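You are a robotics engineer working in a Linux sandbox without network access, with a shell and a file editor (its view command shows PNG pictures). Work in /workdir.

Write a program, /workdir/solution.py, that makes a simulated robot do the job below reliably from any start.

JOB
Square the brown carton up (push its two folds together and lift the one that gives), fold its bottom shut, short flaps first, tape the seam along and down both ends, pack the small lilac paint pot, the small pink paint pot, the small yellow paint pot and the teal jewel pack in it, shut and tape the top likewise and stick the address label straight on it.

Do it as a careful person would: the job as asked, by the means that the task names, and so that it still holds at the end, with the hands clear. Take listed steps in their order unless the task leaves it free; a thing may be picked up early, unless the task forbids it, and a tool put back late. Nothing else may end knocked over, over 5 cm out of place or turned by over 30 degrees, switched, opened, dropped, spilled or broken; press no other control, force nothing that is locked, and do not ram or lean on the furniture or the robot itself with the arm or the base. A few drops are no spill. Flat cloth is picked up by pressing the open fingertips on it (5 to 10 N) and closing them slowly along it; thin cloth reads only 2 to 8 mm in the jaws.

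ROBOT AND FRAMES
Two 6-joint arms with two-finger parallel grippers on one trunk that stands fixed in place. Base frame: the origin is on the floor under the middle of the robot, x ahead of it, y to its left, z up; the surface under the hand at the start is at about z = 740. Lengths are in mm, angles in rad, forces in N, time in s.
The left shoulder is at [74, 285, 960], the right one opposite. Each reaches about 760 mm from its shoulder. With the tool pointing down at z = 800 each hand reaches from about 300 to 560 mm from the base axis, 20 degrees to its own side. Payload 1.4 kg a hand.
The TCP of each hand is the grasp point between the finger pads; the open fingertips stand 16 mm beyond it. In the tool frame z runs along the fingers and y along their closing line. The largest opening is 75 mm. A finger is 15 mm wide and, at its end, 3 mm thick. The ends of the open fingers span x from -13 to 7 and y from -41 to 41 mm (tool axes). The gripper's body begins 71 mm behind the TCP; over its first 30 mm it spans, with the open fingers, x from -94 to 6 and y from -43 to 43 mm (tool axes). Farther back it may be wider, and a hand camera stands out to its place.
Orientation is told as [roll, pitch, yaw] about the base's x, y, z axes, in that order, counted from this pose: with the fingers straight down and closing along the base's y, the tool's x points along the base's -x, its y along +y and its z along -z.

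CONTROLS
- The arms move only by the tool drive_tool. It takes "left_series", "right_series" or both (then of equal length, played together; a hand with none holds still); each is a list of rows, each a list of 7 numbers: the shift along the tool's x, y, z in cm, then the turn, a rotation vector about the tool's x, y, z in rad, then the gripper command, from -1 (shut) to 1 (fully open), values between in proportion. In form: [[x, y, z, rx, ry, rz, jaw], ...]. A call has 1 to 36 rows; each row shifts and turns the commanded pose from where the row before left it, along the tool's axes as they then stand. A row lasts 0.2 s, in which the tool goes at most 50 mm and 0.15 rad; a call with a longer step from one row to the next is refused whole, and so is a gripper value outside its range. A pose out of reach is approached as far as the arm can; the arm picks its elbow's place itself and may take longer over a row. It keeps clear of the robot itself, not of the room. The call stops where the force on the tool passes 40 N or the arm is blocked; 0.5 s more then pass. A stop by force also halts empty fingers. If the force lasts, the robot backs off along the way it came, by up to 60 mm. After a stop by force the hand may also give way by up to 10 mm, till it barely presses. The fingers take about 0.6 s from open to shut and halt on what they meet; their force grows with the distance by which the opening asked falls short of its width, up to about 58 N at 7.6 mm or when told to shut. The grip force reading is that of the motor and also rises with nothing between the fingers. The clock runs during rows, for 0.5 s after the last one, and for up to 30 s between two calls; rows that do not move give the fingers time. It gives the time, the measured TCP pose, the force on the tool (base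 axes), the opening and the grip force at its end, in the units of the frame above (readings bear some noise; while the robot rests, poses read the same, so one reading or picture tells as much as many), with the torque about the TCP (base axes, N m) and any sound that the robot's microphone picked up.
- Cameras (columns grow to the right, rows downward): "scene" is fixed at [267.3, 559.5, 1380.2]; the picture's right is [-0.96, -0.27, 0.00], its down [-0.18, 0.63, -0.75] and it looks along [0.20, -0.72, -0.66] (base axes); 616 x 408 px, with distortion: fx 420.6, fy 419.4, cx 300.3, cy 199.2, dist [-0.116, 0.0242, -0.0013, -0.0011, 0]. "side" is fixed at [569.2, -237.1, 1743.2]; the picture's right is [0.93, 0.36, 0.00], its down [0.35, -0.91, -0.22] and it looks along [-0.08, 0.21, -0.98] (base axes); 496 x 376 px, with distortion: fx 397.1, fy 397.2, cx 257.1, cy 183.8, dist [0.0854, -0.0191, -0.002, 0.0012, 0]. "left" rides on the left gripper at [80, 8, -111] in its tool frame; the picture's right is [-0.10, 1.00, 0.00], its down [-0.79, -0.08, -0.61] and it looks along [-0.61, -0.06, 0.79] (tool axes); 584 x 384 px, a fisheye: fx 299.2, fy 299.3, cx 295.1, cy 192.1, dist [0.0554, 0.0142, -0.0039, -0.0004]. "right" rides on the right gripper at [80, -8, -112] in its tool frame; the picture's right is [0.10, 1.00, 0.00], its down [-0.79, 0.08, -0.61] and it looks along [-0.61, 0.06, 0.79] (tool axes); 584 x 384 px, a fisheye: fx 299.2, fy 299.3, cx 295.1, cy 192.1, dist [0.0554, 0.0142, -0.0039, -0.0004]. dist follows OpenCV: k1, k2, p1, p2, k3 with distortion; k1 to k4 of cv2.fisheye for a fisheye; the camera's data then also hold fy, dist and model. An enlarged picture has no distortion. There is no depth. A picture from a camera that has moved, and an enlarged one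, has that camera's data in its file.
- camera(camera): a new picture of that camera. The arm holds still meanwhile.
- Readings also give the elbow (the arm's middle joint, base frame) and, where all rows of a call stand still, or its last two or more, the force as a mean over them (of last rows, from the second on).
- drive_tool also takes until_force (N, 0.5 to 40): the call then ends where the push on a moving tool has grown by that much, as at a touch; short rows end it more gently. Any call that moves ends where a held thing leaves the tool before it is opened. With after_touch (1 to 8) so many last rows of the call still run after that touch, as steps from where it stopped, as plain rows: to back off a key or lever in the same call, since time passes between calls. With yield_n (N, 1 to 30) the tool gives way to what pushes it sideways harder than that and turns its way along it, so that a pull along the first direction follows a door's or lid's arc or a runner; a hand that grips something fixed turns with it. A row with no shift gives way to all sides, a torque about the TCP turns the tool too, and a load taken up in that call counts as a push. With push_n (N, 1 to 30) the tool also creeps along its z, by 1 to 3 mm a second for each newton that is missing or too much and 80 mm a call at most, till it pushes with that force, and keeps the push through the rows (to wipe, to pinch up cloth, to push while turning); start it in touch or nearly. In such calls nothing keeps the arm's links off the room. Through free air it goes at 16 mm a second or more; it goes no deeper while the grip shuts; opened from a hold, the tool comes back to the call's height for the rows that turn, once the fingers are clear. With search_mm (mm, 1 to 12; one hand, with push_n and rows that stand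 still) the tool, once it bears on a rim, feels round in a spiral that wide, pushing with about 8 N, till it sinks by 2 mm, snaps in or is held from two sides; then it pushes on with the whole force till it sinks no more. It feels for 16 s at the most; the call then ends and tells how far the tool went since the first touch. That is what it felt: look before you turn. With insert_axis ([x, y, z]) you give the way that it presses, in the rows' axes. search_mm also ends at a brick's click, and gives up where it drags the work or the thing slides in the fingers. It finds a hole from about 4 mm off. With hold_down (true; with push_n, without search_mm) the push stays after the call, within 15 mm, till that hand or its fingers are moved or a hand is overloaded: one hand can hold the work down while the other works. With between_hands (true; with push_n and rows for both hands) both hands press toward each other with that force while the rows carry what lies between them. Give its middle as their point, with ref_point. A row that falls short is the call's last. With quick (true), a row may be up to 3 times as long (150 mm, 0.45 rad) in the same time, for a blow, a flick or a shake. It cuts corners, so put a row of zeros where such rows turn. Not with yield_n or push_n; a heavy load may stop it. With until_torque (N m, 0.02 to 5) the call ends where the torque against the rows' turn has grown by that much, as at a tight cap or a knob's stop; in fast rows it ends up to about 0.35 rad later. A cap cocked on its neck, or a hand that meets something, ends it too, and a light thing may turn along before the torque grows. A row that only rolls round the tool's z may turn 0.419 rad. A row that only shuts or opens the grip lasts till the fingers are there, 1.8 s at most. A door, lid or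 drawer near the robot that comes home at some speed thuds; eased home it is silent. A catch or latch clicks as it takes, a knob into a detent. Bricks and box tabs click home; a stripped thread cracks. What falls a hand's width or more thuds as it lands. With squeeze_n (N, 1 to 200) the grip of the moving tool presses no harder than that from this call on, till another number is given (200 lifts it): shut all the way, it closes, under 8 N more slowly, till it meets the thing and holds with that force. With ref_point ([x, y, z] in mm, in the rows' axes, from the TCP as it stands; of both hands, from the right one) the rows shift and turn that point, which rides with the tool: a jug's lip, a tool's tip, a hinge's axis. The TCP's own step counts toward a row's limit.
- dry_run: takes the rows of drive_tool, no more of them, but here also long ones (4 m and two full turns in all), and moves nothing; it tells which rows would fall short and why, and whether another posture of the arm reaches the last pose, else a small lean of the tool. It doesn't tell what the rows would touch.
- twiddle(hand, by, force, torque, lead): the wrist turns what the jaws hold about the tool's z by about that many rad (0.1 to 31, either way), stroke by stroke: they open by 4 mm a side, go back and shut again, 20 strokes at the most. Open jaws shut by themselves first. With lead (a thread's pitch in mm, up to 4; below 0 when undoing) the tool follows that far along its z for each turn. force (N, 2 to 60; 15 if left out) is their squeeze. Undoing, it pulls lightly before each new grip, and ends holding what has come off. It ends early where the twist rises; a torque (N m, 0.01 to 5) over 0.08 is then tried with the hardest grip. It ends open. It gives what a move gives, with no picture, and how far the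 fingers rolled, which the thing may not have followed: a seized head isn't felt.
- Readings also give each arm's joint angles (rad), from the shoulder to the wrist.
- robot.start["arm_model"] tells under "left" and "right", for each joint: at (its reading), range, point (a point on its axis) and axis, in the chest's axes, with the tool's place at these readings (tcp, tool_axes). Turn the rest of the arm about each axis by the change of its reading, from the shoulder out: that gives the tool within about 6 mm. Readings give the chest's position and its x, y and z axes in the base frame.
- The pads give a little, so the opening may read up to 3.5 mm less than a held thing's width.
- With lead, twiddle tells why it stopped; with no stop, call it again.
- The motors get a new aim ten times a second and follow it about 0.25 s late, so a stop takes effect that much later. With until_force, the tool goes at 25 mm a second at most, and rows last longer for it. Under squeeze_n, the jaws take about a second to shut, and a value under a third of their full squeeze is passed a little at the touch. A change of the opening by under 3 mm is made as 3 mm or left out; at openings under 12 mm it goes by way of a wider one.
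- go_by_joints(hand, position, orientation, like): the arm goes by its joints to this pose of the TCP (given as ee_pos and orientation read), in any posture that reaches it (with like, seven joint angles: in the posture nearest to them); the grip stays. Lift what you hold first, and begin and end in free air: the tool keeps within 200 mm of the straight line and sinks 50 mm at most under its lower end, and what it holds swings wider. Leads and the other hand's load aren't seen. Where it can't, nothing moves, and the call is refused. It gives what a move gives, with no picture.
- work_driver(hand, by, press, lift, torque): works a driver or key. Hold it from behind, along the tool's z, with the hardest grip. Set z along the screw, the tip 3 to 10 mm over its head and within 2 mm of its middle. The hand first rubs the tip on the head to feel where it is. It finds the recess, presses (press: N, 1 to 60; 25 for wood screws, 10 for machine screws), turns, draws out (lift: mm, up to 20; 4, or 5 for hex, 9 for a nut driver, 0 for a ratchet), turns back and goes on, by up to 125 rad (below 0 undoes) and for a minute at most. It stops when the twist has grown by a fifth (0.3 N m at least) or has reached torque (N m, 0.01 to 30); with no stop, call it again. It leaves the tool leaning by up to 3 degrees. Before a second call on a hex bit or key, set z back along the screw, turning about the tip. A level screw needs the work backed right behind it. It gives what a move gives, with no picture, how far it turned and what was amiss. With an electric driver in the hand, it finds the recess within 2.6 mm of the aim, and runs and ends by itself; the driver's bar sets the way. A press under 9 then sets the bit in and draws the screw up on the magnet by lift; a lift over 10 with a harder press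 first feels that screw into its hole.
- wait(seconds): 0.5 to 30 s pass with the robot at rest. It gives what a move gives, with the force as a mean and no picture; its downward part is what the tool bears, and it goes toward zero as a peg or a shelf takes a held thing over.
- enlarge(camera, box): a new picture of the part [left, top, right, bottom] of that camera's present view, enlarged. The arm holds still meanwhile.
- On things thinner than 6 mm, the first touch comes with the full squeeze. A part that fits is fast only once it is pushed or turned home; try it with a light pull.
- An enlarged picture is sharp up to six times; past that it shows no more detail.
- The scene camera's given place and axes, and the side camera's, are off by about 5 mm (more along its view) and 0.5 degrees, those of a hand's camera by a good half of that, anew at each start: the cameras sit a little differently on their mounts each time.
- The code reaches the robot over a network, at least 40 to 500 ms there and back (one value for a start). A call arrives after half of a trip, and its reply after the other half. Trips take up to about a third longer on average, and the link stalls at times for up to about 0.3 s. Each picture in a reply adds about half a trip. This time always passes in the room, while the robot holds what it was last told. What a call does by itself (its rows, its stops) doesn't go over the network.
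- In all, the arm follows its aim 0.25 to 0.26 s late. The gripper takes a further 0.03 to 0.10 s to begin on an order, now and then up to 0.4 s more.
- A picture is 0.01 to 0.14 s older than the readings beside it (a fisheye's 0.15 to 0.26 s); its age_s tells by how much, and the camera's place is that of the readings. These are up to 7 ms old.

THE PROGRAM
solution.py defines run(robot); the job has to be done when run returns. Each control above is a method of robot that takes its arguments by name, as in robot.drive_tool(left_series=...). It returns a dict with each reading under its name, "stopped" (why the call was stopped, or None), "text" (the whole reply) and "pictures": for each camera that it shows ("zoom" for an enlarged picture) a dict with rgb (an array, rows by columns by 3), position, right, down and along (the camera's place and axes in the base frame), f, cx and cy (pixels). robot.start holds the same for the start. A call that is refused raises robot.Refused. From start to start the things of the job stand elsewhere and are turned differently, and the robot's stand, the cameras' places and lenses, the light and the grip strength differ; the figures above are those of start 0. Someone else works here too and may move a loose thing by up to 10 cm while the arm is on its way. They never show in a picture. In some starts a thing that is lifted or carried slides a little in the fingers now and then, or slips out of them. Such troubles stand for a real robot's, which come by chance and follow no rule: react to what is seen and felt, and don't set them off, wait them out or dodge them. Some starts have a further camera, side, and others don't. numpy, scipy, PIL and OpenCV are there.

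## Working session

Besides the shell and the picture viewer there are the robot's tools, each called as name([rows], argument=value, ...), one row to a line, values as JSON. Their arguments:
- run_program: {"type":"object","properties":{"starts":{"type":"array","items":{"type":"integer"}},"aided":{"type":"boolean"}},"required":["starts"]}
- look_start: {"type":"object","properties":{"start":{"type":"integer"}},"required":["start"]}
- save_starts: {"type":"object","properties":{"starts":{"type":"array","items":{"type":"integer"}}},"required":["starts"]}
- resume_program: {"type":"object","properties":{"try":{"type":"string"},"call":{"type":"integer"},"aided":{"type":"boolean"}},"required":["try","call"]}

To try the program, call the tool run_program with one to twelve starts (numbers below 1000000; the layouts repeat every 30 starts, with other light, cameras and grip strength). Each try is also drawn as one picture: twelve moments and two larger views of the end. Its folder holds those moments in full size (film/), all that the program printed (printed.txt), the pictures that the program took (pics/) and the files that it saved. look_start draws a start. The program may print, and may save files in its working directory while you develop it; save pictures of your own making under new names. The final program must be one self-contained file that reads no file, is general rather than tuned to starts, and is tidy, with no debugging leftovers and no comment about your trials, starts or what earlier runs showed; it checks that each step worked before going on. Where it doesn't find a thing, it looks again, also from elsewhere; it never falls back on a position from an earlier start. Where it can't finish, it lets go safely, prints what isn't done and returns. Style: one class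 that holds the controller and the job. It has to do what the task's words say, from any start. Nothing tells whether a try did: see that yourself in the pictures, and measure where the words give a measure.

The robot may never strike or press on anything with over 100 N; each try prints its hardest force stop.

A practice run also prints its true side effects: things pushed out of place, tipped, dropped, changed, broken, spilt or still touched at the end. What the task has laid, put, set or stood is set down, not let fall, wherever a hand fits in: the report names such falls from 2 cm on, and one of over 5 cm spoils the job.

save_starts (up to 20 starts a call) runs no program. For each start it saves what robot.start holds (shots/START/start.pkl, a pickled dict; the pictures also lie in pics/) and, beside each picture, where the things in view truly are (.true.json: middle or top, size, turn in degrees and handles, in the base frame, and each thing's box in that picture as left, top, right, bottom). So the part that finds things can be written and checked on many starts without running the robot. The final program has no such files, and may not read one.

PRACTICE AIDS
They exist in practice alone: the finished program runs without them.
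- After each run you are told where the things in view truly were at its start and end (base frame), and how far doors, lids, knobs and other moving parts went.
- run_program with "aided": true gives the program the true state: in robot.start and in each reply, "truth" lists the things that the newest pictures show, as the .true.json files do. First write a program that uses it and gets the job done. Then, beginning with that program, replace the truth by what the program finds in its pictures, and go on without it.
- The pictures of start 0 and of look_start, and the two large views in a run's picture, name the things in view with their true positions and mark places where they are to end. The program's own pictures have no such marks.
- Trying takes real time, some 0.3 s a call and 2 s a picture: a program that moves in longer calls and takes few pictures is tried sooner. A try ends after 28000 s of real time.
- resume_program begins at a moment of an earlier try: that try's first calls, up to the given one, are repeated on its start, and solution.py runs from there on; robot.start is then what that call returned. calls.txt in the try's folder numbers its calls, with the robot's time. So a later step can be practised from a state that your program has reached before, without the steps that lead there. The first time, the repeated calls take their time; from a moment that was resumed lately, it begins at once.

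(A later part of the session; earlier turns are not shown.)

run_program(starts=[0,2,3,4,5,7,8,9,10,11,12,13], aided=true)

```text
start 0: the program ran to its end; ended at 44 s after 30 calls; force stops 0; side effects: none; picture: runs/063_start0/film.png
truly, at the start (base frame, mm): brown carton middle [452.0, 99.0, 742.0], turned -92.0 degrees; small lilac paint pot middle [462.0, -262.0, 759.0], turned 104.0 degrees; brown carton inside top [407.0, 101.0, 818.0], turned -92.0 degrees; small pink paint pot middle [363.0, -410.0, 759.0], turned 37.0 degrees; small yellow paint pot middle [531.0, -185.0, 759.0], turned -12.0 degrees; teal jewel pack middle [364.0, -325.0, 753.0], turned -93.0 degrees; address label middle [574.0, -289.0, 815.0], turned -91.0 degrees; brown carton back bottom flap middle [358.0, -47.0, 751.0], turned to 0.0 degrees (shut 90.0, open 0.0); brown carton front bottom flap middle [363.0, 102.0, 742.0], turned to 0.0 degrees (shut 90.0, open 0.0); brown carton right bottom flap middle [361.0, -83.0, 744.0], turned to -0.0 degrees (shut 90.0, open 0.0); brown carton left bottom flap middle [368.0, 137.0, 748.0], turned to 0.0 degrees (shut 90.0, open 0.0); brown carton back wall middle [447.0, -50.0, 751.0], turned to 178.0 degrees (shut 90.0, open 0.0); brown carton left wall middle [453.0, 135.0, 748.0], turned to 2.0 degrees (shut 90.0, open 0.0); brown carton back top flap middle [536.0, -53.0, 751.0], turned to 0.0 degrees (shut 90.0, open 0.0); brown carton front top flap middle [541.0, 96.0, 742.0], turned to 0.0 degrees (shut 90.0, open 0.0); brown carton left top flap middle [538.0, 132.0, 748.0], turned to 0.0 degrees (shut 90.0, open 0.0)
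truly, at the end (base frame, mm): brown carton middle [452.0, 99.0, 742.0], turned -92.0 degrees; small lilac paint pot middle [462.0, -262.0, 759.0], turned 104.0 degrees; brown carton inside top [407.0, 101.0, 818.0], turned -92.0 degrees; small pink paint pot middle [363.0, -410.0, 759.0], turned 37.0 degrees; small yellow paint pot middle [531.0, -185.0, 759.0], turned -12.0 degrees; teal jewel pack middle [364.0, -325.0, 753.0], turned -93.0 degrees; address label middle [574.0, -289.0, 815.0], turned -91.0 degrees; red tape gun middle [473.0, 321.0, 769.0], turned 7.0 degrees; brown carton left bottom flap middle [368.0, 137.0, 748.0], turned to 0.0 degrees (shut 90.0, open 0.0); brown carton front bottom flap middle [363.0, 102.0, 742.0], turned to 0.0 degrees (shut 90.0, open 0.0); brown carton right bottom flap middle [361.0, -83.0, 744.0], turned to -0.0 degrees (shut 90.0, open 0.0); brown carton left wall middle [453.0, 135.0, 748.0], turned to 2.0 degrees (shut 90.0, open 0.0)
truly, parts that move: brown carton back bottom flap turns from 90 (shut) to 0 (open) degrees: 0 at the start, 0 to 0 on the way, 0 at the end; brown carton front bottom flap turns from 90 (shut) to 0 (open) degrees: 0 at the start, 0 to 0 on the way, 0 at the end; brown carton right bottom flap turns from 90 (shut) to 0 (open) degrees: -0 at the start, -0 to -0 on the way, -0 at the end; brown carton left bottom flap turns from 90 (shut) to 0 (open) degrees: 0 at the start, 0 to 0 on the way, 0 at the end; brown carton back wall turns from 90 (shut) to 0 (open) degrees: 178 at the start, 178 to 178 on the way, 178 at the end; brown carton left wall turns from 90 (shut) to 0 (open) degrees: 2 at the start, 2 to 2 on the way, 2 at the end; brown carton back top flap turns from 90 (shut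) to 0 (open) degrees: 0 at the start, 0 to 0 on the way, 0 at the end; brown carton front top flap turns from 90 (shut) to 0 (open) degrees: 0 at the start, 0 to 0 on the way, 0 at the end
saved surveyed 30

start 2: the program ran to its end; ended at 48 s after 30 calls; force stops 0; side effects: none; picture: runs/063_start2/film.png
truly, at the start (base frame, mm): brown carton middle [393.0, 5.0, 742.0], turned -90.0 degrees; small lilac paint pot middle [235.0, -481.0, 759.0], turned 37.0 degrees; brown carton inside top [348.0, 5.0, 818.0], turned -90.0 degrees; small pink paint pot middle [315.0, -388.0, 759.0], turned 103.0 degrees; small yellow paint pot middle [335.0, -298.0, 759.0], turned -67.0 degrees; teal jewel pack middle [221.0, -327.0, 753.0], turned -42.0 degrees; address label middle [416.0, -423.0, 815.0], turned -96.0 degrees; brown carton front bottom flap middle [304.0, 5.0, 742.0], turned to 0.0 degrees (shut 90.0, open 0.0); brown carton left bottom flap middle [308.0, 40.0, 748.0], turned to 0.0 degrees (shut 90.0, open 0.0); label feeder middle [442.0, -426.0, 777.0], turned -96.0 degrees; brown carton back bottom flap middle [304.0, -145.0, 751.0], turned to 0.0 degrees (shut 90.0, open 0.0); brown carton left wall middle [393.0, 40.0, 748.0], turned to 2.0 degrees (shut 90.0, open 0.0); brown carton right bottom flap middle [308.0, -180.0, 744.0], turned to -0.0 degrees (shut 90.0, open 0.0); brown carton back wall middle [393.0, -145.0, 751.0], turned to 178.0 degrees (shut 90.0, open 0.0); brown carton right wall middle [393.0, -180.0, 744.0], turned to 2.0 degrees (shut 90.0, open 0.0); brown carton left top flap middle [478.0, 40.0, 748.0], turned to 0.0 degrees (shut 90.0, open 0.0)
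truly, at the end (base frame, mm): brown carton middle [393.0, 5.0, 742.0], turned -90.0 degrees; small lilac paint pot middle [235.0, -481.0, 759.0], turned 37.0 degrees; brown carton inside top [348.0, 5.0, 818.0], turned -90.0 degrees; small pink paint pot middle [315.0, -388.0, 759.0], turned 103.0 degrees; small yellow paint pot middle [335.0, -298.0, 759.0], turned -67.0 degrees; teal jewel pack middle [221.0, -327.0, 753.0], turned -42.0 degrees; address label middle [416.0, -423.0, 815.0], turned -96.0 degrees; label feeder middle [442.0, -426.0, 777.0], turned -96.0 degrees; red tape gun middle [367.0, 210.0, 769.0], turned 8.0 degrees; brown carton right bottom flap middle [308.0, -180.0, 744.0], turned to -0.0 degrees (shut 90.0, open 0.0); brown carton back bottom flap middle [304.0, -145.0, 751.0], turned to 0.0 degrees (shut 90.0, open 0.0); folded teal t-shirt middle [513.0, 445.0, 771.0], turned -89.0 degrees; brown carton back wall middle [393.0, -145.0, 751.0], turned to 178.0 degrees (shut 90.0, open 0.0); folded teal t-shirt middle [523.0, 449.0, 750.0], turned -91.0 degrees; brown carton back top flap middle [482.0, -145.0, 751.0], turned to 0.0 degrees (shut 90.0, open 0.0)
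truly, parts that move: brown carton front bottom flap turns from 90 (shut) to 0 (open) degrees: 0 at the start, 0 to 0 on the way, 0 at the end; brown carton left bottom flap turns from 90 (shut) to 0 (open) degrees: 0 at the start, 0 to 0 on the way, 0 at the end; brown carton back bottom flap turns from 90 (shut) to 0 (open) degrees: 0 at the start, 0 to 0 on the way, 0 at the end; brown carton left wall turns from 90 (shut) to 0 (open) degrees: 2 at the start, 2 to 2 on the way, 2 at the end; brown carton right bottom flap turns from 90 (shut) to 0 (open) degrees: -0 at the start, -0 to -0 on the way, -0 at the end; brown carton back wall turns from 90 (shut) to 0 (open) degrees: 178 at the start, 178 to 178 on the way, 178 at the end; brown carton right wall turns from 90 (shut) to 0 (open) degrees: 2 at the start, 2 to 2 on the way, 2 at the end; brown carton left top flap turns from 90 (shut) to 0 (open) degrees: 0 at the start, 0 to 0 on the way, 0 at the end
saved surveyed 30

start 3: the program ran to its end; ended at 49 s after 30 calls; force stops 0; side effects: none; picture: runs/063_start3/film.png
truly, at the start (base frame, mm): brown carton middle [462.0, 19.0, 742.0], turned -74.0 degrees; small lilac paint pot middle [311.0, -366.0, 759.0], turned -4.0 degrees; brown carton inside top [419.0, 6.0, 818.0], turned -74.0 degrees; small pink paint pot middle [309.0, -106.0, 759.0], turned 124.0 degrees; small yellow paint pot middle [409.0, -323.0, 759.0], turned -69.0 degrees; teal jewel pack middle [489.0, -413.0, 753.0], turned 106.0 degrees; address label middle [599.0, -373.0, 815.0], turned -57.0 degrees; brown carton left bottom flap middle [371.0, 29.0, 748.0], turned to 0.0 degrees (shut 90.0, open 0.0); brown carton front bottom flap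 middle [377.0, -6.0, 742.0], turned to 0.0 degrees (shut 90.0, open 0.0); brown carton left wall middle [452.0, 52.0, 748.0], turned to 2.0 degrees (shut 90.0, open 0.0); brown carton back bottom flap middle [418.0, -150.0, 751.0], turned to 0.0 degrees (shut 90.0, open 0.0); brown carton back wall middle [503.0, -126.0, 751.0], turned to 178.0 degrees (shut 90.0, open 0.0); brown carton left top flap middle [534.0, 76.0, 748.0], turned to 0.0 degrees (shut 90.0, open 0.0); brown carton front top flap middle [547.0, 43.0, 742.0], turned to 0.0 degrees (shut 90.0, open 0.0); brown carton back top flap middle [589.0, -101.0, 751.0], turned to 0.0 degrees (shut 90.0, open 0.0); label feeder middle [621.0, -359.0, 777.0], turned -57.0 degrees
truly, at the end (base frame, mm): brown carton middle [462.0, 19.0, 742.0], turned -74.0 degrees; small lilac paint pot middle [311.0, -366.0, 759.0], turned -4.0 degrees; brown carton inside top [419.0, 6.0, 818.0], turned -74.0 degrees; small pink paint pot middle [309.0, -106.0, 759.0], turned 124.0 degrees; small yellow paint pot middle [409.0, -323.0, 759.0], turned -69.0 degrees; teal jewel pack middle [489.0, -413.0, 753.0], turned 106.0 degrees; address label middle [599.0, -373.0, 815.0], turned -57.0 degrees; red tape gun middle [500.0, 276.0, 769.0], turned 13.0 degrees; brown carton right bottom flap middle [431.0, -183.0, 744.0], turned to -0.0 degrees (shut 90.0, open 0.0); brown carton back bottom flap middle [418.0, -150.0, 751.0], turned to 0.0 degrees (shut 90.0, open 0.0)
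truly, parts that move: brown carton left bottom flap turns from 90 (shut) to 0 (open) degrees: 0 at the start, 0 to 0 on the way, 0 at the end; brown carton front bottom flap turns from 90 (shut) to 0 (open) degrees: 0 at the start, 0 to 0 on the way, 0 at the end; brown carton left wall turns from 90 (shut) to 0 (open) degrees: 2 at the start, 2 to 2 on the way, 2 at the end; brown carton back bottom flap turns from 90 (shut) to 0 (open) degrees: 0 at the start, 0 to 0 on the way, 0 at the end; brown carton back wall turns from 90 (shut) to 0 (open) degrees: 178 at the start, 178 to 178 on the way, 178 at the end; brown carton left top flap turns from 90 (shut) to 0 (open) degrees: 0 at the start, 0 to 0 on the way, 0 at the end; brown carton front top flap turns from 90 (shut) to 0 (open) degrees: 0 at the start, 0 to 0 on the way, 0 at the end; brown carton back top flap turns from 90 (shut) to 0 (open) degrees: 0 at the start, 0 to 0 on the way, 0 at the end
saved surveyed 30

start 4: the program ran to its end; ended at 45 s after 30 calls; force stops 0; side effects: none; picture: runs/063_start4/film.png
truly, at the start (base frame, mm): brown carton middle [438.0, 133.0, 742.0], turned -25.0 degrees; small lilac paint pot middle [756.0, -102.0, 759.0], turned -118.0 degrees; brown carton inside top [419.0, 93.0, 818.0], turned -25.0 degrees; small pink paint pot middle [520.0, -124.0, 759.0], turned -40.0 degrees; small yellow paint pot middle [607.0, -240.0, 759.0], turned 138.0 degrees; teal jewel pack middle [704.0, -155.0, 753.0], turned 127.0 degrees; address label middle [768.0, 24.0, 815.0], turned -61.0 degrees; brown carton left bottom flap middle [370.0, 71.0, 748.0], turned to 0.0 degrees (shut 90.0, open 0.0); brown carton front bottom flap middle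 [400.0, 53.0, 742.0], turned to 0.0 degrees (shut 90.0, open 0.0); brown carton left wall middle [406.0, 148.0, 748.0], turned to 2.0 degrees (shut 90.0, open 0.0); brown carton left top flap middle [442.0, 225.0, 748.0], turned to 0.0 degrees (shut 90.0, open 0.0); brown carton front top flap middle [476.0, 213.0, 742.0], turned to 0.0 degrees (shut 90.0, open 0.0); brown carton back bottom flap middle [535.0, -11.0, 751.0], turned to 0.0 degrees (shut 90.0, open 0.0); brown carton back wall middle [573.0, 69.0, 751.0], turned to 178.0 degrees (shut 90.0, open 0.0); brown carton right bottom flap middle [569.0, -23.0, 744.0], turned to -0.0 degrees (shut 90.0, open 0.0); brown carton back top flap middle [611.0, 150.0, 751.0], turned to 0.0 degrees (shut 90.0, open 0.0)
truly, at the end (base frame, mm): brown carton middle [438.0, 133.0, 742.0], turned -25.0 degrees; small lilac paint pot middle [756.0, -102.0, 759.0], turned -118.0 degrees; brown carton inside top [419.0, 93.0, 818.0], turned -25.0 degrees; small pink paint pot middle [520.0, -124.0, 759.0], turned -40.0 degrees; small yellow paint pot middle [607.0, -240.0, 759.0], turned 138.0 degrees; teal jewel pack middle [704.0, -155.0, 753.0], turned 127.0 degrees; address label middle [768.0, 24.0, 815.0], turned -61.0 degrees; red tape gun middle [272.0, 377.0, 769.0], turned 57.0 degrees; folded teal t-shirt middle [189.0, 607.0, 771.0], turned -44.0 degrees; folded teal t-shirt middle [193.0, 617.0, 750.0], turned -46.0 degrees; brown carton left top flap middle [442.0, 225.0, 748.0], turned to 0.0 degrees (shut 90.0, open 0.0); brown carton left wall middle [406.0, 148.0, 748.0], turned to 2.0 degrees (shut 90.0, open 0.0); brown carton front top flap middle [476.0, 213.0, 742.0], turned to 0.0 degrees (shut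 90.0, open 0.0); brown carton left bottom flap middle [370.0, 71.0, 748.0], turned to 0.0 degrees (shut 90.0, open 0.0)
truly, parts that move: brown carton left bottom flap turns from 90 (shut) to 0 (open) degrees: 0 at the start, 0 to 0 on the way, 0 at the end; brown carton front bottom flap turns from 90 (shut) to 0 (open) degrees: 0 at the start, 0 to 0 on the way, 0 at the end; brown carton left wall turns from 90 (shut) to 0 (open) degrees: 2 at the start, 2 to 2 on the way, 2 at the end; brown carton left top flap turns from 90 (shut) to 0 (open) degrees: 0 at the start, 0 to 0 on the way, 0 at the end; brown carton front top flap turns from 90 (shut) to 0 (open) degrees: 0 at the start, 0 to 0 on the way, 0 at the end; brown carton back bottom flap turns from 90 (shut) to 0 (open) degrees: 0 at the start, 0 to 0 on the way, 0 at the end; brown carton back wall turns from 90 (shut) to 0 (open) degrees: 178 at the start, 178 to 178 on the way, 178 at the end; brown carton right bottom flap turns from 90 (shut) to 0 (open) degrees: -0 at the start, -0 to -0 on the way, -0 at the end
saved surveyed 30

start 5: the program ran to its end; ended at 60 s after 30 calls; force stops 0; side effects: none; picture: runs/063_start5/film.png
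truly, at the start (base frame, mm): brown carton middle [497.0, 46.0, 742.0], turned -98.0 degrees; small lilac paint pot middle [520.0, -411.0, 759.0], turned -120.0 degrees; brown carton inside top [453.0, 53.0, 818.0], turned -98.0 degrees; small pink paint pot middle [468.0, -244.0, 759.0], turned -13.0 degrees; small yellow paint pot middle [339.0, -269.0, 759.0], turned -89.0 degrees; teal jewel pack middle [257.0, -114.0, 753.0], turned 6.0 degrees; address label middle [554.0, -297.0, 815.0], turned -83.0 degrees; brown carton front bottom flap middle [409.0, 59.0, 742.0], turned to 0.0 degrees (shut 90.0, open 0.0); brown carton left bottom flap middle [418.0, 93.0, 748.0], turned to 0.0 degrees (shut 90.0, open 0.0); brown carton back bottom flap middle [387.0, -89.0, 751.0], turned to 0.0 degrees (shut 90.0, open 0.0); brown carton left wall middle [502.0, 81.0, 748.0], turned to 2.0 degrees (shut 90.0, open 0.0); brown carton back wall middle [475.0, -102.0, 751.0], turned to 178.0 degrees (shut 90.0, open 0.0); label feeder middle [580.0, -294.0, 777.0], turned -83.0 degrees; brown carton back top flap middle [563.0, -115.0, 751.0], turned to 0.0 degrees (shut 90.0, open 0.0); brown carton left top flap middle [586.0, 69.0, 748.0], turned to 0.0 degrees (shut 90.0, open 0.0); brown carton front top flap middle [585.0, 34.0, 742.0], turned to 0.0 degrees (shut 90.0, open 0.0)
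truly, at the end (base frame, mm): brown carton middle [497.0, 46.0, 742.0], turned -98.0 degrees; small lilac paint pot middle [520.0, -411.0, 759.0], turned -120.0 degrees; brown carton inside top [453.0, 53.0, 818.0], turned -98.0 degrees; small pink paint pot middle [468.0, -244.0, 759.0], turned -13.0 degrees; small yellow paint pot middle [339.0, -269.0, 759.0], turned -89.0 degrees; teal jewel pack middle [257.0, -114.0, 753.0], turned 6.0 degrees; address label middle [554.0, -297.0, 815.0], turned -83.0 degrees; red tape gun middle [480.0, 324.0, 769.0], turned 6.0 degrees; brown carton right bottom flap middle [386.0, -124.0, 744.0], turned to -0.0 degrees (shut 90.0, open 0.0); brown carton back bottom flap middle [387.0, -89.0, 751.0], turned to 0.0 degrees (shut 90.0, open 0.0)
truly, parts that move: brown carton front bottom flap turns from 90 (shut) to 0 (open) degrees: 0 at the start, 0 to 0 on the way, 0 at the end; brown carton left bottom flap turns from 90 (shut) to 0 (open) degrees: 0 at the start, 0 to 0 on the way, 0 at the end; brown carton back bottom flap turns from 90 (shut) to 0 (open) degrees: 0 at the start, 0 to 0 on the way, 0 at the end; brown carton left wall turns from 90 (shut) to 0 (open) degrees: 2 at the start, 2 to 2 on the way, 2 at the end; brown carton back wall turns from 90 (shut) to 0 (open) degrees: 178 at the start, 178 to 178 on the way, 178 at the end; brown carton back top flap turns from 90 (shut) to 0 (open) degrees: 0 at the start, 0 to 0 on the way, 0 at the end; brown carton left top flap turns from 90 (shut) to 0 (open) degrees: 0 at the start, 0 to 0 on the way, 0 at the end; brown carton front top flap turns from 90 (shut) to 0 (open) degrees: 0 at the start, 0 to 0 on the way, 0 at the end
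saved surveyed 30

start 7: the program ran to its end; ended at 50 s after 30 calls; force stops 0; side effects: none; picture: runs/063_start7/film.png
truly, at the start (base frame, mm): brown carton middle [493.0, 55.0, 742.0], turned -90.0 degrees; small lilac paint pot middle [399.0, -348.0, 759.0], turned 105.0 degrees; brown carton inside top [448.0, 55.0, 818.0], turned -90.0 degrees; small pink paint pot middle [651.0, -298.0, 759.0], turned -106.0 degrees; small yellow paint pot middle [521.0, -483.0, 759.0], turned -19.0 degrees; teal jewel pack middle [347.0, -464.0, 753.0], turned 157.0 degrees; address label middle [510.0, -283.0, 815.0], turned -84.0 degrees; brown carton front bottom flap middle [404.0, 55.0, 742.0], turned to 0.0 degrees (shut 90.0, open 0.0); brown carton back bottom flap middle [404.0, -95.0, 751.0], turned to 0.0 degrees (shut 90.0, open 0.0); brown carton left bottom flap middle [408.0, 90.0, 748.0], turned to 0.0 degrees (shut 90.0, open 0.0); brown carton left wall middle [493.0, 90.0, 748.0], turned to 2.0 degrees (shut 90.0, open 0.0); brown carton back wall middle [493.0, -95.0, 751.0], turned to 178.0 degrees (shut 90.0, open 0.0); label feeder middle [536.0, -280.0, 777.0], turned -84.0 degrees; brown carton left top flap middle [578.0, 90.0, 748.0], turned to 0.0 degrees (shut 90.0, open 0.0); brown carton front top flap middle [582.0, 55.0, 742.0], turned to 0.0 degrees (shut 90.0, open 0.0); brown carton back top flap middle [582.0, -95.0, 751.0], turned to 0.0 degrees (shut 90.0, open 0.0)
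truly, at the end (base frame, mm): brown carton middle [493.0, 55.0, 742.0], turned -90.0 degrees; small lilac paint pot middle [399.0, -348.0, 759.0], turned 105.0 degrees; brown carton inside top [448.0, 55.0, 818.0], turned -90.0 degrees; small pink paint pot middle [651.0, -298.0, 759.0], turned -106.0 degrees; small yellow paint pot middle [521.0, -483.0, 759.0], turned -19.0 degrees; teal jewel pack middle [347.0, -464.0, 753.0], turned 157.0 degrees; address label middle [510.0, -283.0, 815.0], turned -84.0 degrees; label feeder middle [536.0, -280.0, 777.0], turned -84.0 degrees; brown carton right bottom flap middle [408.0, -130.0, 744.0], turned to -0.0 degrees (shut 90.0, open 0.0); brown carton left bottom flap middle [408.0, 90.0, 748.0], turned to 0.0 degrees (shut 90.0, open 0.0); red tape gun middle [544.0, 266.0, 769.0], turned 9.0 degrees; brown carton back bottom flap middle [404.0, -95.0, 751.0], turned to 0.0 degrees (shut 90.0, open 0.0)
truly, parts that move: brown carton front bottom flap turns from 90 (shut) to 0 (open) degrees: 0 at the start, 0 to 0 on the way, 0 at the end; brown carton back bottom flap turns from 90 (shut) to 0 (open) degrees: 0 at the start, 0 to 0 on the way, 0 at the end; brown carton left bottom flap turns from 90 (shut) to 0 (open) degrees: 0 at the start, 0 to 0 on the way, 0 at the end; brown carton left wall turns from 90 (shut) to 0 (open) degrees: 2 at the start, 2 to 2 on the way, 2 at the end; brown carton back wall turns from 90 (shut) to 0 (open) degrees: 178 at the start, 178 to 178 on the way, 178 at the end; brown carton left top flap turns from 90 (shut) to 0 (open) degrees: 0 at the start, 0 to 0 on the way, 0 at the end; brown carton front top flap turns from 90 (shut) to 0 (open) degrees: 0 at the start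, 0 to 0 on the way, 0 at the end; brown carton back top flap turns from 90 (shut) to 0 (open) degrees: 0 at the start, 0 to 0 on the way, 0 at the end
saved surveyed 30

start 8: the program ran to its end; ended at 47 s after 30 calls; force stops 0; side effects: none; picture: runs/063_start8/film.png
truly, at the start (base frame, mm): brown carton middle [425.0, 34.0, 742.0], turned -79.0 degrees; small lilac paint pot middle [389.0, -259.0, 759.0], turned 164.0 degrees; brown carton inside top [382.0, 25.0, 818.0], turned -79.0 degrees; small pink paint pot middle [260.0, -296.0, 759.0], turned 79.0 degrees; small yellow paint pot middle [266.0, -145.0, 759.0], turned -57.0 degrees; teal jewel pack middle [436.0, -356.0, 753.0], turned 71.0 degrees; address label middle [537.0, -324.0, 815.0], turned -97.0 degrees; brown carton left bottom flap middle [335.0, 52.0, 748.0], turned to 0.0 degrees (shut 90.0, open 0.0); brown carton front bottom flap middle [338.0, 17.0, 742.0], turned to 0.0 degrees (shut 90.0, open 0.0); brown carton left wall middle [419.0, 68.0, 748.0], turned to 2.0 degrees (shut 90.0, open 0.0); brown carton back bottom flap middle [367.0, -131.0, 751.0], turned to 0.0 degrees (shut 90.0, open 0.0); brown carton back wall middle [455.0, -113.0, 751.0], turned to 178.0 degrees (shut 90.0, open 0.0); brown carton left top flap middle [502.0, 85.0, 748.0], turned to 0.0 degrees (shut 90.0, open 0.0); brown carton front top flap middle [513.0, 51.0, 742.0], turned to 0.0 degrees (shut 90.0, open 0.0); label feeder middle [563.0, -327.0, 777.0], turned -97.0 degrees; brown carton back top flap middle [542.0, -96.0, 751.0], turned to 0.0 degrees (shut 90.0, open 0.0)
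truly, at the end (base frame, mm): brown carton middle [425.0, 34.0, 742.0], turned -79.0 degrees; small lilac paint pot middle [389.0, -259.0, 759.0], turned 164.0 degrees; brown carton inside top [382.0, 25.0, 818.0], turned -79.0 degrees; small pink paint pot middle [260.0, -296.0, 759.0], turned 79.0 degrees; small yellow paint pot middle [266.0, -145.0, 759.0], turned -57.0 degrees; teal jewel pack middle [436.0, -356.0, 753.0], turned 71.0 degrees; address label middle [537.0, -324.0, 815.0], turned -97.0 degrees; red tape gun middle [437.0, 316.0, 769.0], turned 8.0 degrees; brown carton right bottom flap middle [378.0, -164.0, 744.0], turned to -0.0 degrees (shut 90.0, open 0.0); brown carton back bottom flap middle [367.0, -131.0, 751.0], turned to 0.0 degrees (shut 90.0, open 0.0); label feeder middle [563.0, -327.0, 777.0], turned -97.0 degrees; brown carton left bottom flap middle [335.0, 52.0, 748.0], turned to 0.0 degrees (shut 90.0, open 0.0)
truly, parts that move: brown carton left bottom flap turns from 90 (shut) to 0 (open) degrees: 0 at the start, 0 to 0 on the way, 0 at the end; brown carton front bottom flap turns from 90 (shut) to 0 (open) degrees: 0 at the start, 0 to 0 on the way, 0 at the end; brown carton left wall turns from 90 (shut) to 0 (open) degrees: 2 at the start, 2 to 2 on the way, 2 at the end; brown carton back bottom flap turns from 90 (shut) to 0 (open) degrees: 0 at the start, 0 to 0 on the way, 0 at the end; brown carton back wall turns from 90 (shut) to 0 (open) degrees: 178 at the start, 178 to 178 on the way, 178 at the end; brown carton left top flap turns from 90 (shut) to 0 (open) degrees: 0 at the start, 0 to 0 on the way, 0 at the end; brown carton front top flap turns from 90 (shut) to 0 (open) degrees: 0 at the start,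 0 to 0 on the way, 0 at the end; brown carton back top flap turns from 90 (shut) to 0 (open) degrees: 0 at the start, 0 to 0 on the way, 0 at the end
saved surveyed 30

start 9: the program ran to its end; ended at 62 s after 30 calls; force stops 0; side effects: none; picture: runs/063_start9/film.png
truly, at the start (base frame, mm): brown carton middle [451.0, -1.0, 742.0], turned -104.0 degrees; small lilac paint pot middle [574.0, -399.0, 759.0], turned -88.0 degrees; brown carton inside top [408.0, 10.0, 818.0], turned -104.0 degrees; small pink paint pot middle [415.0, -318.0, 759.0], turned 46.0 degrees; small yellow paint pot middle [251.0, -391.0, 759.0], turned -180.0 degrees; teal jewel pack middle [292.0, -300.0, 753.0], turned 9.0 degrees; address label middle [572.0, -283.0, 815.0], turned -95.0 degrees; brown carton front bottom flap middle [365.0, 21.0, 742.0], turned to 0.0 degrees (shut 90.0, open 0.0); brown carton left bottom flap middle [378.0, 54.0, 748.0], turned to 0.0 degrees (shut 90.0, open 0.0); brown carton back bottom flap middle [328.0, -124.0, 751.0], turned to 0.0 degrees (shut 90.0, open 0.0); brown carton right bottom flap middle [323.0, -159.0, 744.0], turned to -0.0 degrees (shut 90.0, open 0.0); brown carton left wall middle [460.0, 33.0, 748.0], turned to 2.0 degrees (shut 90.0, open 0.0); brown carton right wall middle [405.0, -181.0, 744.0], turned to 2.0 degrees (shut 90.0, open 0.0); brown carton back wall middle [414.0, -146.0, 751.0], turned to 178.0 degrees (shut 90.0, open 0.0); brown carton right top flap middle [487.0, -202.0, 744.0], turned to -0.0 degrees (shut 90.0, open 0.0); brown carton back top flap middle [500.0, -169.0, 751.0], turned to 0.0 degrees (shut 90.0, open 0.0)
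truly, at the end (base frame, mm): brown carton middle [451.0, -1.0, 742.0], turned -104.0 degrees; small lilac paint pot middle [574.0, -399.0, 759.0], turned -88.0 degrees; brown carton inside top [408.0, 10.0, 818.0], turned -104.0 degrees; small pink paint pot middle [415.0, -318.0, 759.0], turned 46.0 degrees; small yellow paint pot middle [251.0, -391.0, 759.0], turned -180.0 degrees; teal jewel pack middle [292.0, -300.0, 753.0], turned 9.0 degrees; address label middle [572.0, -283.0, 815.0], turned -95.0 degrees; red tape gun middle [392.0, 267.0, 769.0], turned 11.0 degrees; brown carton right bottom flap middle [323.0, -159.0, 744.0], turned to -0.0 degrees (shut 90.0, open 0.0); brown carton back bottom flap middle [328.0, -124.0, 751.0], turned to 0.0 degrees (shut 90.0, open 0.0); brown carton right wall middle [405.0, -181.0, 744.0], turned to 2.0 degrees (shut 90.0, open 0.0); brown carton back wall middle [414.0, -146.0, 751.0], turned to 178.0 degrees (shut 90.0, open 0.0); folded teal t-shirt middle [563.0, 495.0, 771.0], turned -89.0 degrees; brown carton back top flap middle [500.0, -169.0, 751.0], turned to 0.0 degrees (shut 90.0, open 0.0)
truly, parts that move: brown carton front bottom flap turns from 90 (shut) to 0 (open) degrees: 0 at the start, 0 to 0 on the way, 0 at the end; brown carton left bottom flap turns from 90 (shut) to 0 (open) degrees: 0 at the start, 0 to 0 on the way, 0 at the end; brown carton back bottom flap turns from 90 (shut) to 0 (open) degrees: 0 at the start, 0 to 0 on the way, 0 at the end; brown carton right bottom flap turns from 90 (shut) to 0 (open) degrees: -0 at the start, -0 to -0 on the way, -0 at the end; brown carton left wall turns from 90 (shut) to 0 (open) degrees: 2 at the start, 2 to 2 on the way, 2 at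 the end; brown carton right wall turns from 90 (shut) to 0 (open) degrees: 2 at the start, 2 to 2 on the way, 2 at the end; brown carton back wall turns from 90 (shut) to 0 (open) degrees: 178 at the start, 178 to 178 on the way, 178 at the end; brown carton right top flap turns from 90 (shut) to 0 (open) degrees: -0 at the start, -0 to -0 on the way, -0 at the end
saved surveyed 30

start 10: the program ran to its end; ended at 44 s after 30 calls; force stops 0; side effects: none; picture: runs/063_start10/film.png
truly, at the start (base frame, mm): brown carton middle [524.0, 26.0, 742.0], turned -82.0 degrees; small lilac paint pot middle [468.0, -292.0, 759.0], turned 54.0 degrees; brown carton inside top [480.0, 20.0, 818.0], turned -82.0 degrees; small pink paint pot middle [399.0, -383.0, 759.0], turned -94.0 degrees; small yellow paint pot middle [388.0, -279.0, 759.0], turned -143.0 degrees; teal jewel pack middle [579.0, -412.0, 753.0], turned -94.0 degrees; address label middle [664.0, -290.0, 815.0], turned -89.0 degrees; brown carton left bottom flap middle [435.0, 50.0, 748.0], turned to 0.0 degrees (shut 90.0, open 0.0); brown carton front bottom flap middle [436.0, 14.0, 742.0], turned to 0.0 degrees (shut 90.0, open 0.0); brown carton back bottom flap middle [456.0, -134.0, 751.0], turned to 0.0 degrees (shut 90.0, open 0.0); brown carton left wall middle [519.0, 61.0, 748.0], turned to 2.0 degrees (shut 90.0, open 0.0); brown carton back wall middle [544.0, -122.0, 751.0], turned to 178.0 degrees (shut 90.0, open 0.0); brown carton left top flap middle [603.0, 73.0, 748.0], turned to 0.0 degrees (shut 90.0, open 0.0); brown carton front top flap middle [612.0, 38.0, 742.0], turned to 0.0 degrees (shut 90.0, open 0.0); red tape gun middle [537.0,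 264.0, 769.0], turned 10.0 degrees; brown carton back top flap middle [632.0, -110.0, 751.0], turned to 0.0 degrees (shut 90.0, open 0.0)
truly, at the end (base frame, mm): brown carton middle [524.0, 26.0, 742.0], turned -82.0 degrees; small lilac paint pot middle [468.0, -292.0, 759.0], turned 54.0 degrees; brown carton inside top [480.0, 20.0, 818.0], turned -82.0 degrees; small pink paint pot middle [399.0, -383.0, 759.0], turned -94.0 degrees; small yellow paint pot middle [388.0, -279.0, 759.0], turned -143.0 degrees; teal jewel pack middle [579.0, -412.0, 753.0], turned -94.0 degrees; address label middle [664.0, -290.0, 815.0], turned -89.0 degrees; brown carton right bottom flap middle [465.0, -168.0, 744.0], turned to -0.0 degrees (shut 90.0, open 0.0); red tape gun middle [537.0, 264.0, 769.0], turned 10.0 degrees; brown carton back bottom flap middle [456.0, -134.0, 751.0], turned to 0.0 degrees (shut 90.0, open 0.0)
truly, parts that move: brown carton left bottom flap turns from 90 (shut) to 0 (open) degrees: 0 at the start, 0 to 0 on the way, 0 at the end; brown carton front bottom flap turns from 90 (shut) to 0 (open) degrees: 0 at the start, 0 to 0 on the way, 0 at the end; brown carton back bottom flap turns from 90 (shut) to 0 (open) degrees: 0 at the start, 0 to 0 on the way, 0 at the end; brown carton left wall turns from 90 (shut) to 0 (open) degrees: 2 at the start, 2 to 2 on the way, 2 at the end; brown carton back wall turns from 90 (shut) to 0 (open) degrees: 178 at the start, 178 to 178 on the way, 178 at the end; brown carton left top flap turns from 90 (shut) to 0 (open) degrees: 0 at the start, 0 to 0 on the way, 0 at the end; brown carton front top flap turns from 90 (shut) to 0 (open) degrees: 0 at the start, 0 to 0 on the way, 0 at the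 end; brown carton back top flap turns from 90 (shut) to 0 (open) degrees: 0 at the start, 0 to 0 on the way, 0 at the end
saved surveyed 30

start 11: the program ran to its end; ended at 46 s after 30 calls; force stops 0; side effects: none; picture: runs/063_start11/film.png
truly, at the start (base frame, mm): brown carton middle [382.0, 15.0, 742.0], turned -53.0 degrees; small lilac paint pot middle [276.0, -183.0, 759.0], turned -1.0 degrees; brown carton inside top [346.0, -12.0, 818.0], turned -53.0 degrees; small pink paint pot middle [287.0, -400.0, 759.0], turned -91.0 degrees; small yellow paint pot middle [436.0, -459.0, 759.0], turned -169.0 degrees; teal jewel pack middle [400.0, -367.0, 753.0], turned -2.0 degrees; address label middle [539.0, -335.0, 815.0], turned -99.0 degrees; brown carton left bottom flap middle [293.0, -8.0, 748.0], turned to 0.0 degrees (shut 90.0, open 0.0); brown carton front bottom flap middle [311.0, -39.0, 742.0], turned to 0.0 degrees (shut 90.0, open 0.0); brown carton left wall middle [361.0, 43.0, 748.0], turned to 2.0 degrees (shut 90.0, open 0.0); brown carton back bottom flap middle [401.0, -158.0, 751.0], turned to 0.0 degrees (shut 90.0, open 0.0); brown carton left top flap middle [429.0, 94.0, 748.0], turned to 0.0 degrees (shut 90.0, open 0.0); brown carton front top flap middle [453.0, 68.0, 742.0], turned to 0.0 degrees (shut 90.0, open 0.0); brown carton back wall middle [472.0, -105.0, 751.0], turned to 178.0 degrees (shut 90.0, open 0.0); brown carton back top flap middle [543.0, -52.0, 751.0], turned to 0.0 degrees (shut 90.0, open 0.0); label feeder middle [565.0, -339.0, 777.0], turned -99.0 degrees
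truly, at the end (base frame, mm): brown carton middle [382.0, 15.0, 742.0], turned -53.0 degrees; small lilac paint pot middle [276.0, -183.0, 759.0], turned -1.0 degrees; brown carton inside top [346.0, -12.0, 818.0], turned -53.0 degrees; small pink paint pot middle [287.0, -400.0, 759.0], turned -91.0 degrees; small yellow paint pot middle [436.0, -459.0, 759.0], turned -169.0 degrees; teal jewel pack middle [400.0, -367.0, 753.0], turned -2.0 degrees; address label middle [539.0, -335.0, 815.0], turned -99.0 degrees; red tape gun middle [427.0, 275.0, 769.0], turned 9.0 degrees; brown carton back bottom flap middle [401.0, -158.0, 751.0], turned to 0.0 degrees (shut 90.0, open 0.0); brown carton right bottom flap middle [425.0, -184.0, 744.0], turned to -0.0 degrees (shut 90.0, open 0.0); label feeder middle [565.0, -339.0, 777.0], turned -99.0 degrees; folded teal t-shirt middle [563.0, 495.0, 771.0], turned -89.0 degrees; brown carton front bottom flap middle [311.0, -39.0, 742.0], turned to 0.0 degrees (shut 90.0, open 0.0)
truly, parts that move: brown carton left bottom flap turns from 90 (shut) to 0 (open) degrees: 0 at the start, 0 to 0 on the way, 0 at the end; brown carton front bottom flap turns from 90 (shut) to 0 (open) degrees: 0 at the start, 0 to 0 on the way, 0 at the end; brown carton left wall turns from 90 (shut) to 0 (open) degrees: 2 at the start, 2 to 2 on the way, 2 at the end; brown carton back bottom flap turns from 90 (shut) to 0 (open) degrees: 0 at the start, 0 to 0 on the way, 0 at the end; brown carton left top flap turns from 90 (shut) to 0 (open) degrees: 0 at the start, 0 to 0 on the way, 0 at the end; brown carton front top flap turns from 90 (shut) to 0 (open) degrees: 0 at the start, 0 to 0 on the way, 0 at the end; brown carton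 back wall turns from 90 (shut) to 0 (open) degrees: 178 at the start, 178 to 178 on the way, 178 at the end; brown carton back top flap turns from 90 (shut) to 0 (open) degrees: 0 at the start, 0 to 0 on the way, 0 at the end
saved surveyed 30

start 12: the program ran to its end; ended at 46 s after 30 calls; force stops 0; side effects: none; picture: runs/063_start12/film.png
truly, at the start (base frame, mm): small lilac paint pot middle [605.0, -66.0, 759.0], turned -57.0 degrees; brown carton inside top [393.0, 184.0, 818.0], turned -38.0 degrees; small pink paint pot middle [467.0, -82.0, 759.0], turned 165.0 degrees; small yellow paint pot middle [756.0, -78.0, 759.0], turned 25.0 degrees; teal jewel pack middle [653.0, -182.0, 753.0], turned -66.0 degrees; address label middle [667.0, -14.0, 815.0], turned -47.0 degrees; brown carton left bottom flap middle [341.0, 173.0, 748.0], turned to 0.0 degrees (shut 90.0, open 0.0); brown carton front bottom flap middle [366.0, 149.0, 742.0], turned to 0.0 degrees (shut 90.0, open 0.0); brown carton left wall middle [393.0, 241.0, 748.0], turned to 2.0 degrees (shut 90.0, open 0.0); brown carton left top flap middle [445.0, 308.0, 748.0], turned to 0.0 degrees (shut 90.0, open 0.0); red tape gun middle [277.0, 383.0, 769.0], turned 54.0 degrees; brown carton back bottom flap middle [485.0, 57.0, 751.0], turned to 0.0 degrees (shut 90.0, open 0.0); brown carton front top flap middle [475.0, 289.0, 742.0], turned to 0.0 degrees (shut 90.0, open 0.0); brown carton back wall middle [539.0, 127.0, 751.0], turned to 178.0 degrees (shut 90.0, open 0.0); brown carton right bottom flap middle [515.0, 39.0, 744.0], turned to -0.0 degrees (shut 90.0, open 0.0); brown carton back top flap middle [594.0, 197.0, 751.0], turned to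 0.0 degrees (shut 90.0, open 0.0)
truly, at the end (base frame, mm): brown carton middle [421.0, 219.0, 742.0], turned -38.0 degrees; small lilac paint pot middle [605.0, -66.0, 759.0], turned -57.0 degrees; brown carton inside top [393.0, 184.0, 818.0], turned -38.0 degrees; small pink paint pot middle [467.0, -82.0, 759.0], turned 165.0 degrees; small yellow paint pot middle [756.0, -78.0, 759.0], turned 25.0 degrees; teal jewel pack middle [653.0, -182.0, 753.0], turned -66.0 degrees; address label middle [667.0, -14.0, 815.0], turned -47.0 degrees; red tape gun middle [277.0, 383.0, 769.0], turned 54.0 degrees; folded teal t-shirt middle [189.0, 607.0, 771.0], turned -44.0 degrees; brown carton left wall middle [393.0, 241.0, 748.0], turned to 2.0 degrees (shut 90.0, open 0.0); folded teal t-shirt middle [193.0, 617.0, 750.0], turned -46.0 degrees; brown carton left top flap middle [445.0, 308.0, 748.0], turned to 0.0 degrees (shut 90.0, open 0.0); brown carton left bottom flap middle [341.0, 173.0, 748.0], turned to 0.0 degrees (shut 90.0, open 0.0); brown carton front top flap middle [475.0, 289.0, 742.0], turned to 0.0 degrees (shut 90.0, open 0.0); brown carton front bottom flap middle [366.0, 149.0, 742.0], turned to 0.0 degrees (shut 90.0, open 0.0)
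truly, parts that move: brown carton left bottom flap turns from 90 (shut) to 0 (open) degrees: 0 at the start, 0 to 0 on the way, 0 at the end; brown carton front bottom flap turns from 90 (shut) to 0 (open) degrees: 0 at the start, 0 to 0 on the way, 0 at the end; brown carton left wall turns from 90 (shut) to 0 (open) degrees: 2 at the start, 2 to 2 on the way, 2 at the end; brown carton left top flap turns from 90 (shut) to 0 (open) degrees: 0 at the start, 0 to 0 on the way, 0 at the end; brown carton back bottom flap turns from 90 (shut) to 0 (open) degrees: 0 at the start, 0 to 0 on the way, 0 at the end; brown carton front top flap turns from 90 (shut) to 0 (open) degrees: 0 at the start, 0 to 0 on the way, 0 at the end; brown carton back wall turns from 90 (shut) to 0 (open) degrees: 178 at the start, 178 to 178 on the way, 178 at the end; brown carton right bottom flap turns from 90 (shut) to 0 (open) degrees: -0 at the start, -0 to -0 on the way, -0 at the end
saved surveyed 30

start 13: the program ran to its end; ended at 46 s after 30 calls; force stops 0; side effects: none; picture: runs/063_start13/film.png
truly, at the start (base frame, mm): brown carton middle [493.0, 96.0, 742.0], turned -119.0 degrees; small lilac paint pot middle [339.0, -236.0, 759.0], turned 139.0 degrees; brown carton inside top [454.0, 118.0, 818.0], turned -119.0 degrees; small pink paint pot middle [615.0, -149.0, 759.0], turned 144.0 degrees; small yellow paint pot middle [430.0, -349.0, 759.0], turned -16.0 degrees; teal jewel pack middle [346.0, -377.0, 753.0], turned -134.0 degrees; address label middle [599.0, -273.0, 815.0], turned -93.0 degrees; brown carton back bottom flap middle [342.0, 9.0, 751.0], turned to 0.0 degrees (shut 90.0, open 0.0); brown carton right bottom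 flap middle [328.0, -23.0, 744.0], turned to -0.0 degrees (shut 90.0, open 0.0); brown carton front bottom flap middle [416.0, 140.0, 742.0], turned to 0.0 degrees (shut 90.0, open 0.0); brown carton left bottom flap middle [437.0, 169.0, 748.0], turned to 0.0 degrees (shut 90.0, open 0.0); brown carton back wall middle [420.0, -34.0, 751.0], turned to 178.0 degrees (shut 90.0, open 0.0); brown carton right wall middle [402.0, -65.0, 744.0], turned to 2.0 degrees (shut 90.0, open 0.0); brown carton left wall middle [511.0, 127.0, 748.0], turned to 2.0 degrees (shut 90.0, open 0.0); brown carton back top flap middle [497.0, -78.0, 751.0], turned to 0.0 degrees (shut 90.0, open 0.0); brown carton right top flap middle [476.0, -107.0, 744.0], turned to -0.0 degrees (shut 90.0, open 0.0)
truly, at the end (base frame, mm): brown carton middle [493.0, 96.0, 742.0], turned -119.0 degrees; small lilac paint pot middle [339.0, -236.0, 759.0], turned 139.0 degrees; brown carton inside top [454.0, 118.0, 818.0], turned -119.0 degrees; small pink paint pot middle [615.0, -149.0, 759.0], turned 144.0 degrees; small yellow paint pot middle [430.0, -349.0, 759.0], turned -16.0 degrees; teal jewel pack middle [346.0, -377.0, 753.0], turned -134.0 degrees; address label middle [599.0, -273.0, 815.0], turned -93.0 degrees; red tape gun middle [482.0, 312.0, 769.0], turned 7.0 degrees; brown carton left bottom flap middle [437.0, 169.0, 748.0], turned to 0.0 degrees (shut 90.0, open 0.0); brown carton front bottom flap middle [416.0, 140.0, 742.0], turned to 0.0 degrees (shut 90.0, open 0.0)
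truly, parts that move: brown carton back bottom flap turns from 90 (shut) to 0 (open) degrees: 0 at the start, 0 to 0 on the way, 0 at the end; brown carton right bottom flap turns from 90 (shut) to 0 (open) degrees: -0 at the start, -0 to -0 on the way, -0 at the end; brown carton front bottom flap turns from 90 (shut) to 0 (open) degrees: 0 at the start, 0 to 0 on the way, 0 at the end; brown carton left bottom flap turns from 90 (shut) to 0 (open) degrees: 0 at the start, 0 to 0 on the way, 0 at the end; brown carton back wall turns from 90 (shut) to 0 (open) degrees: 178 at the start, 178 to 178 on the way, 178 at the end; brown carton right wall turns from 90 (shut) to 0 (open) degrees: 2 at the start, 2 to 2 on the way, 2 at the end; brown carton left wall turns from 90 (shut) to 0 (open) degrees: 2 at the start, 2 to 2 on the way, 2 at the end; brown carton back top flap turns from 90 (shut) to 0 (open) degrees: 0 at the start, 0 to 0 on the way, 0 at the end
saved surveyed 30
```

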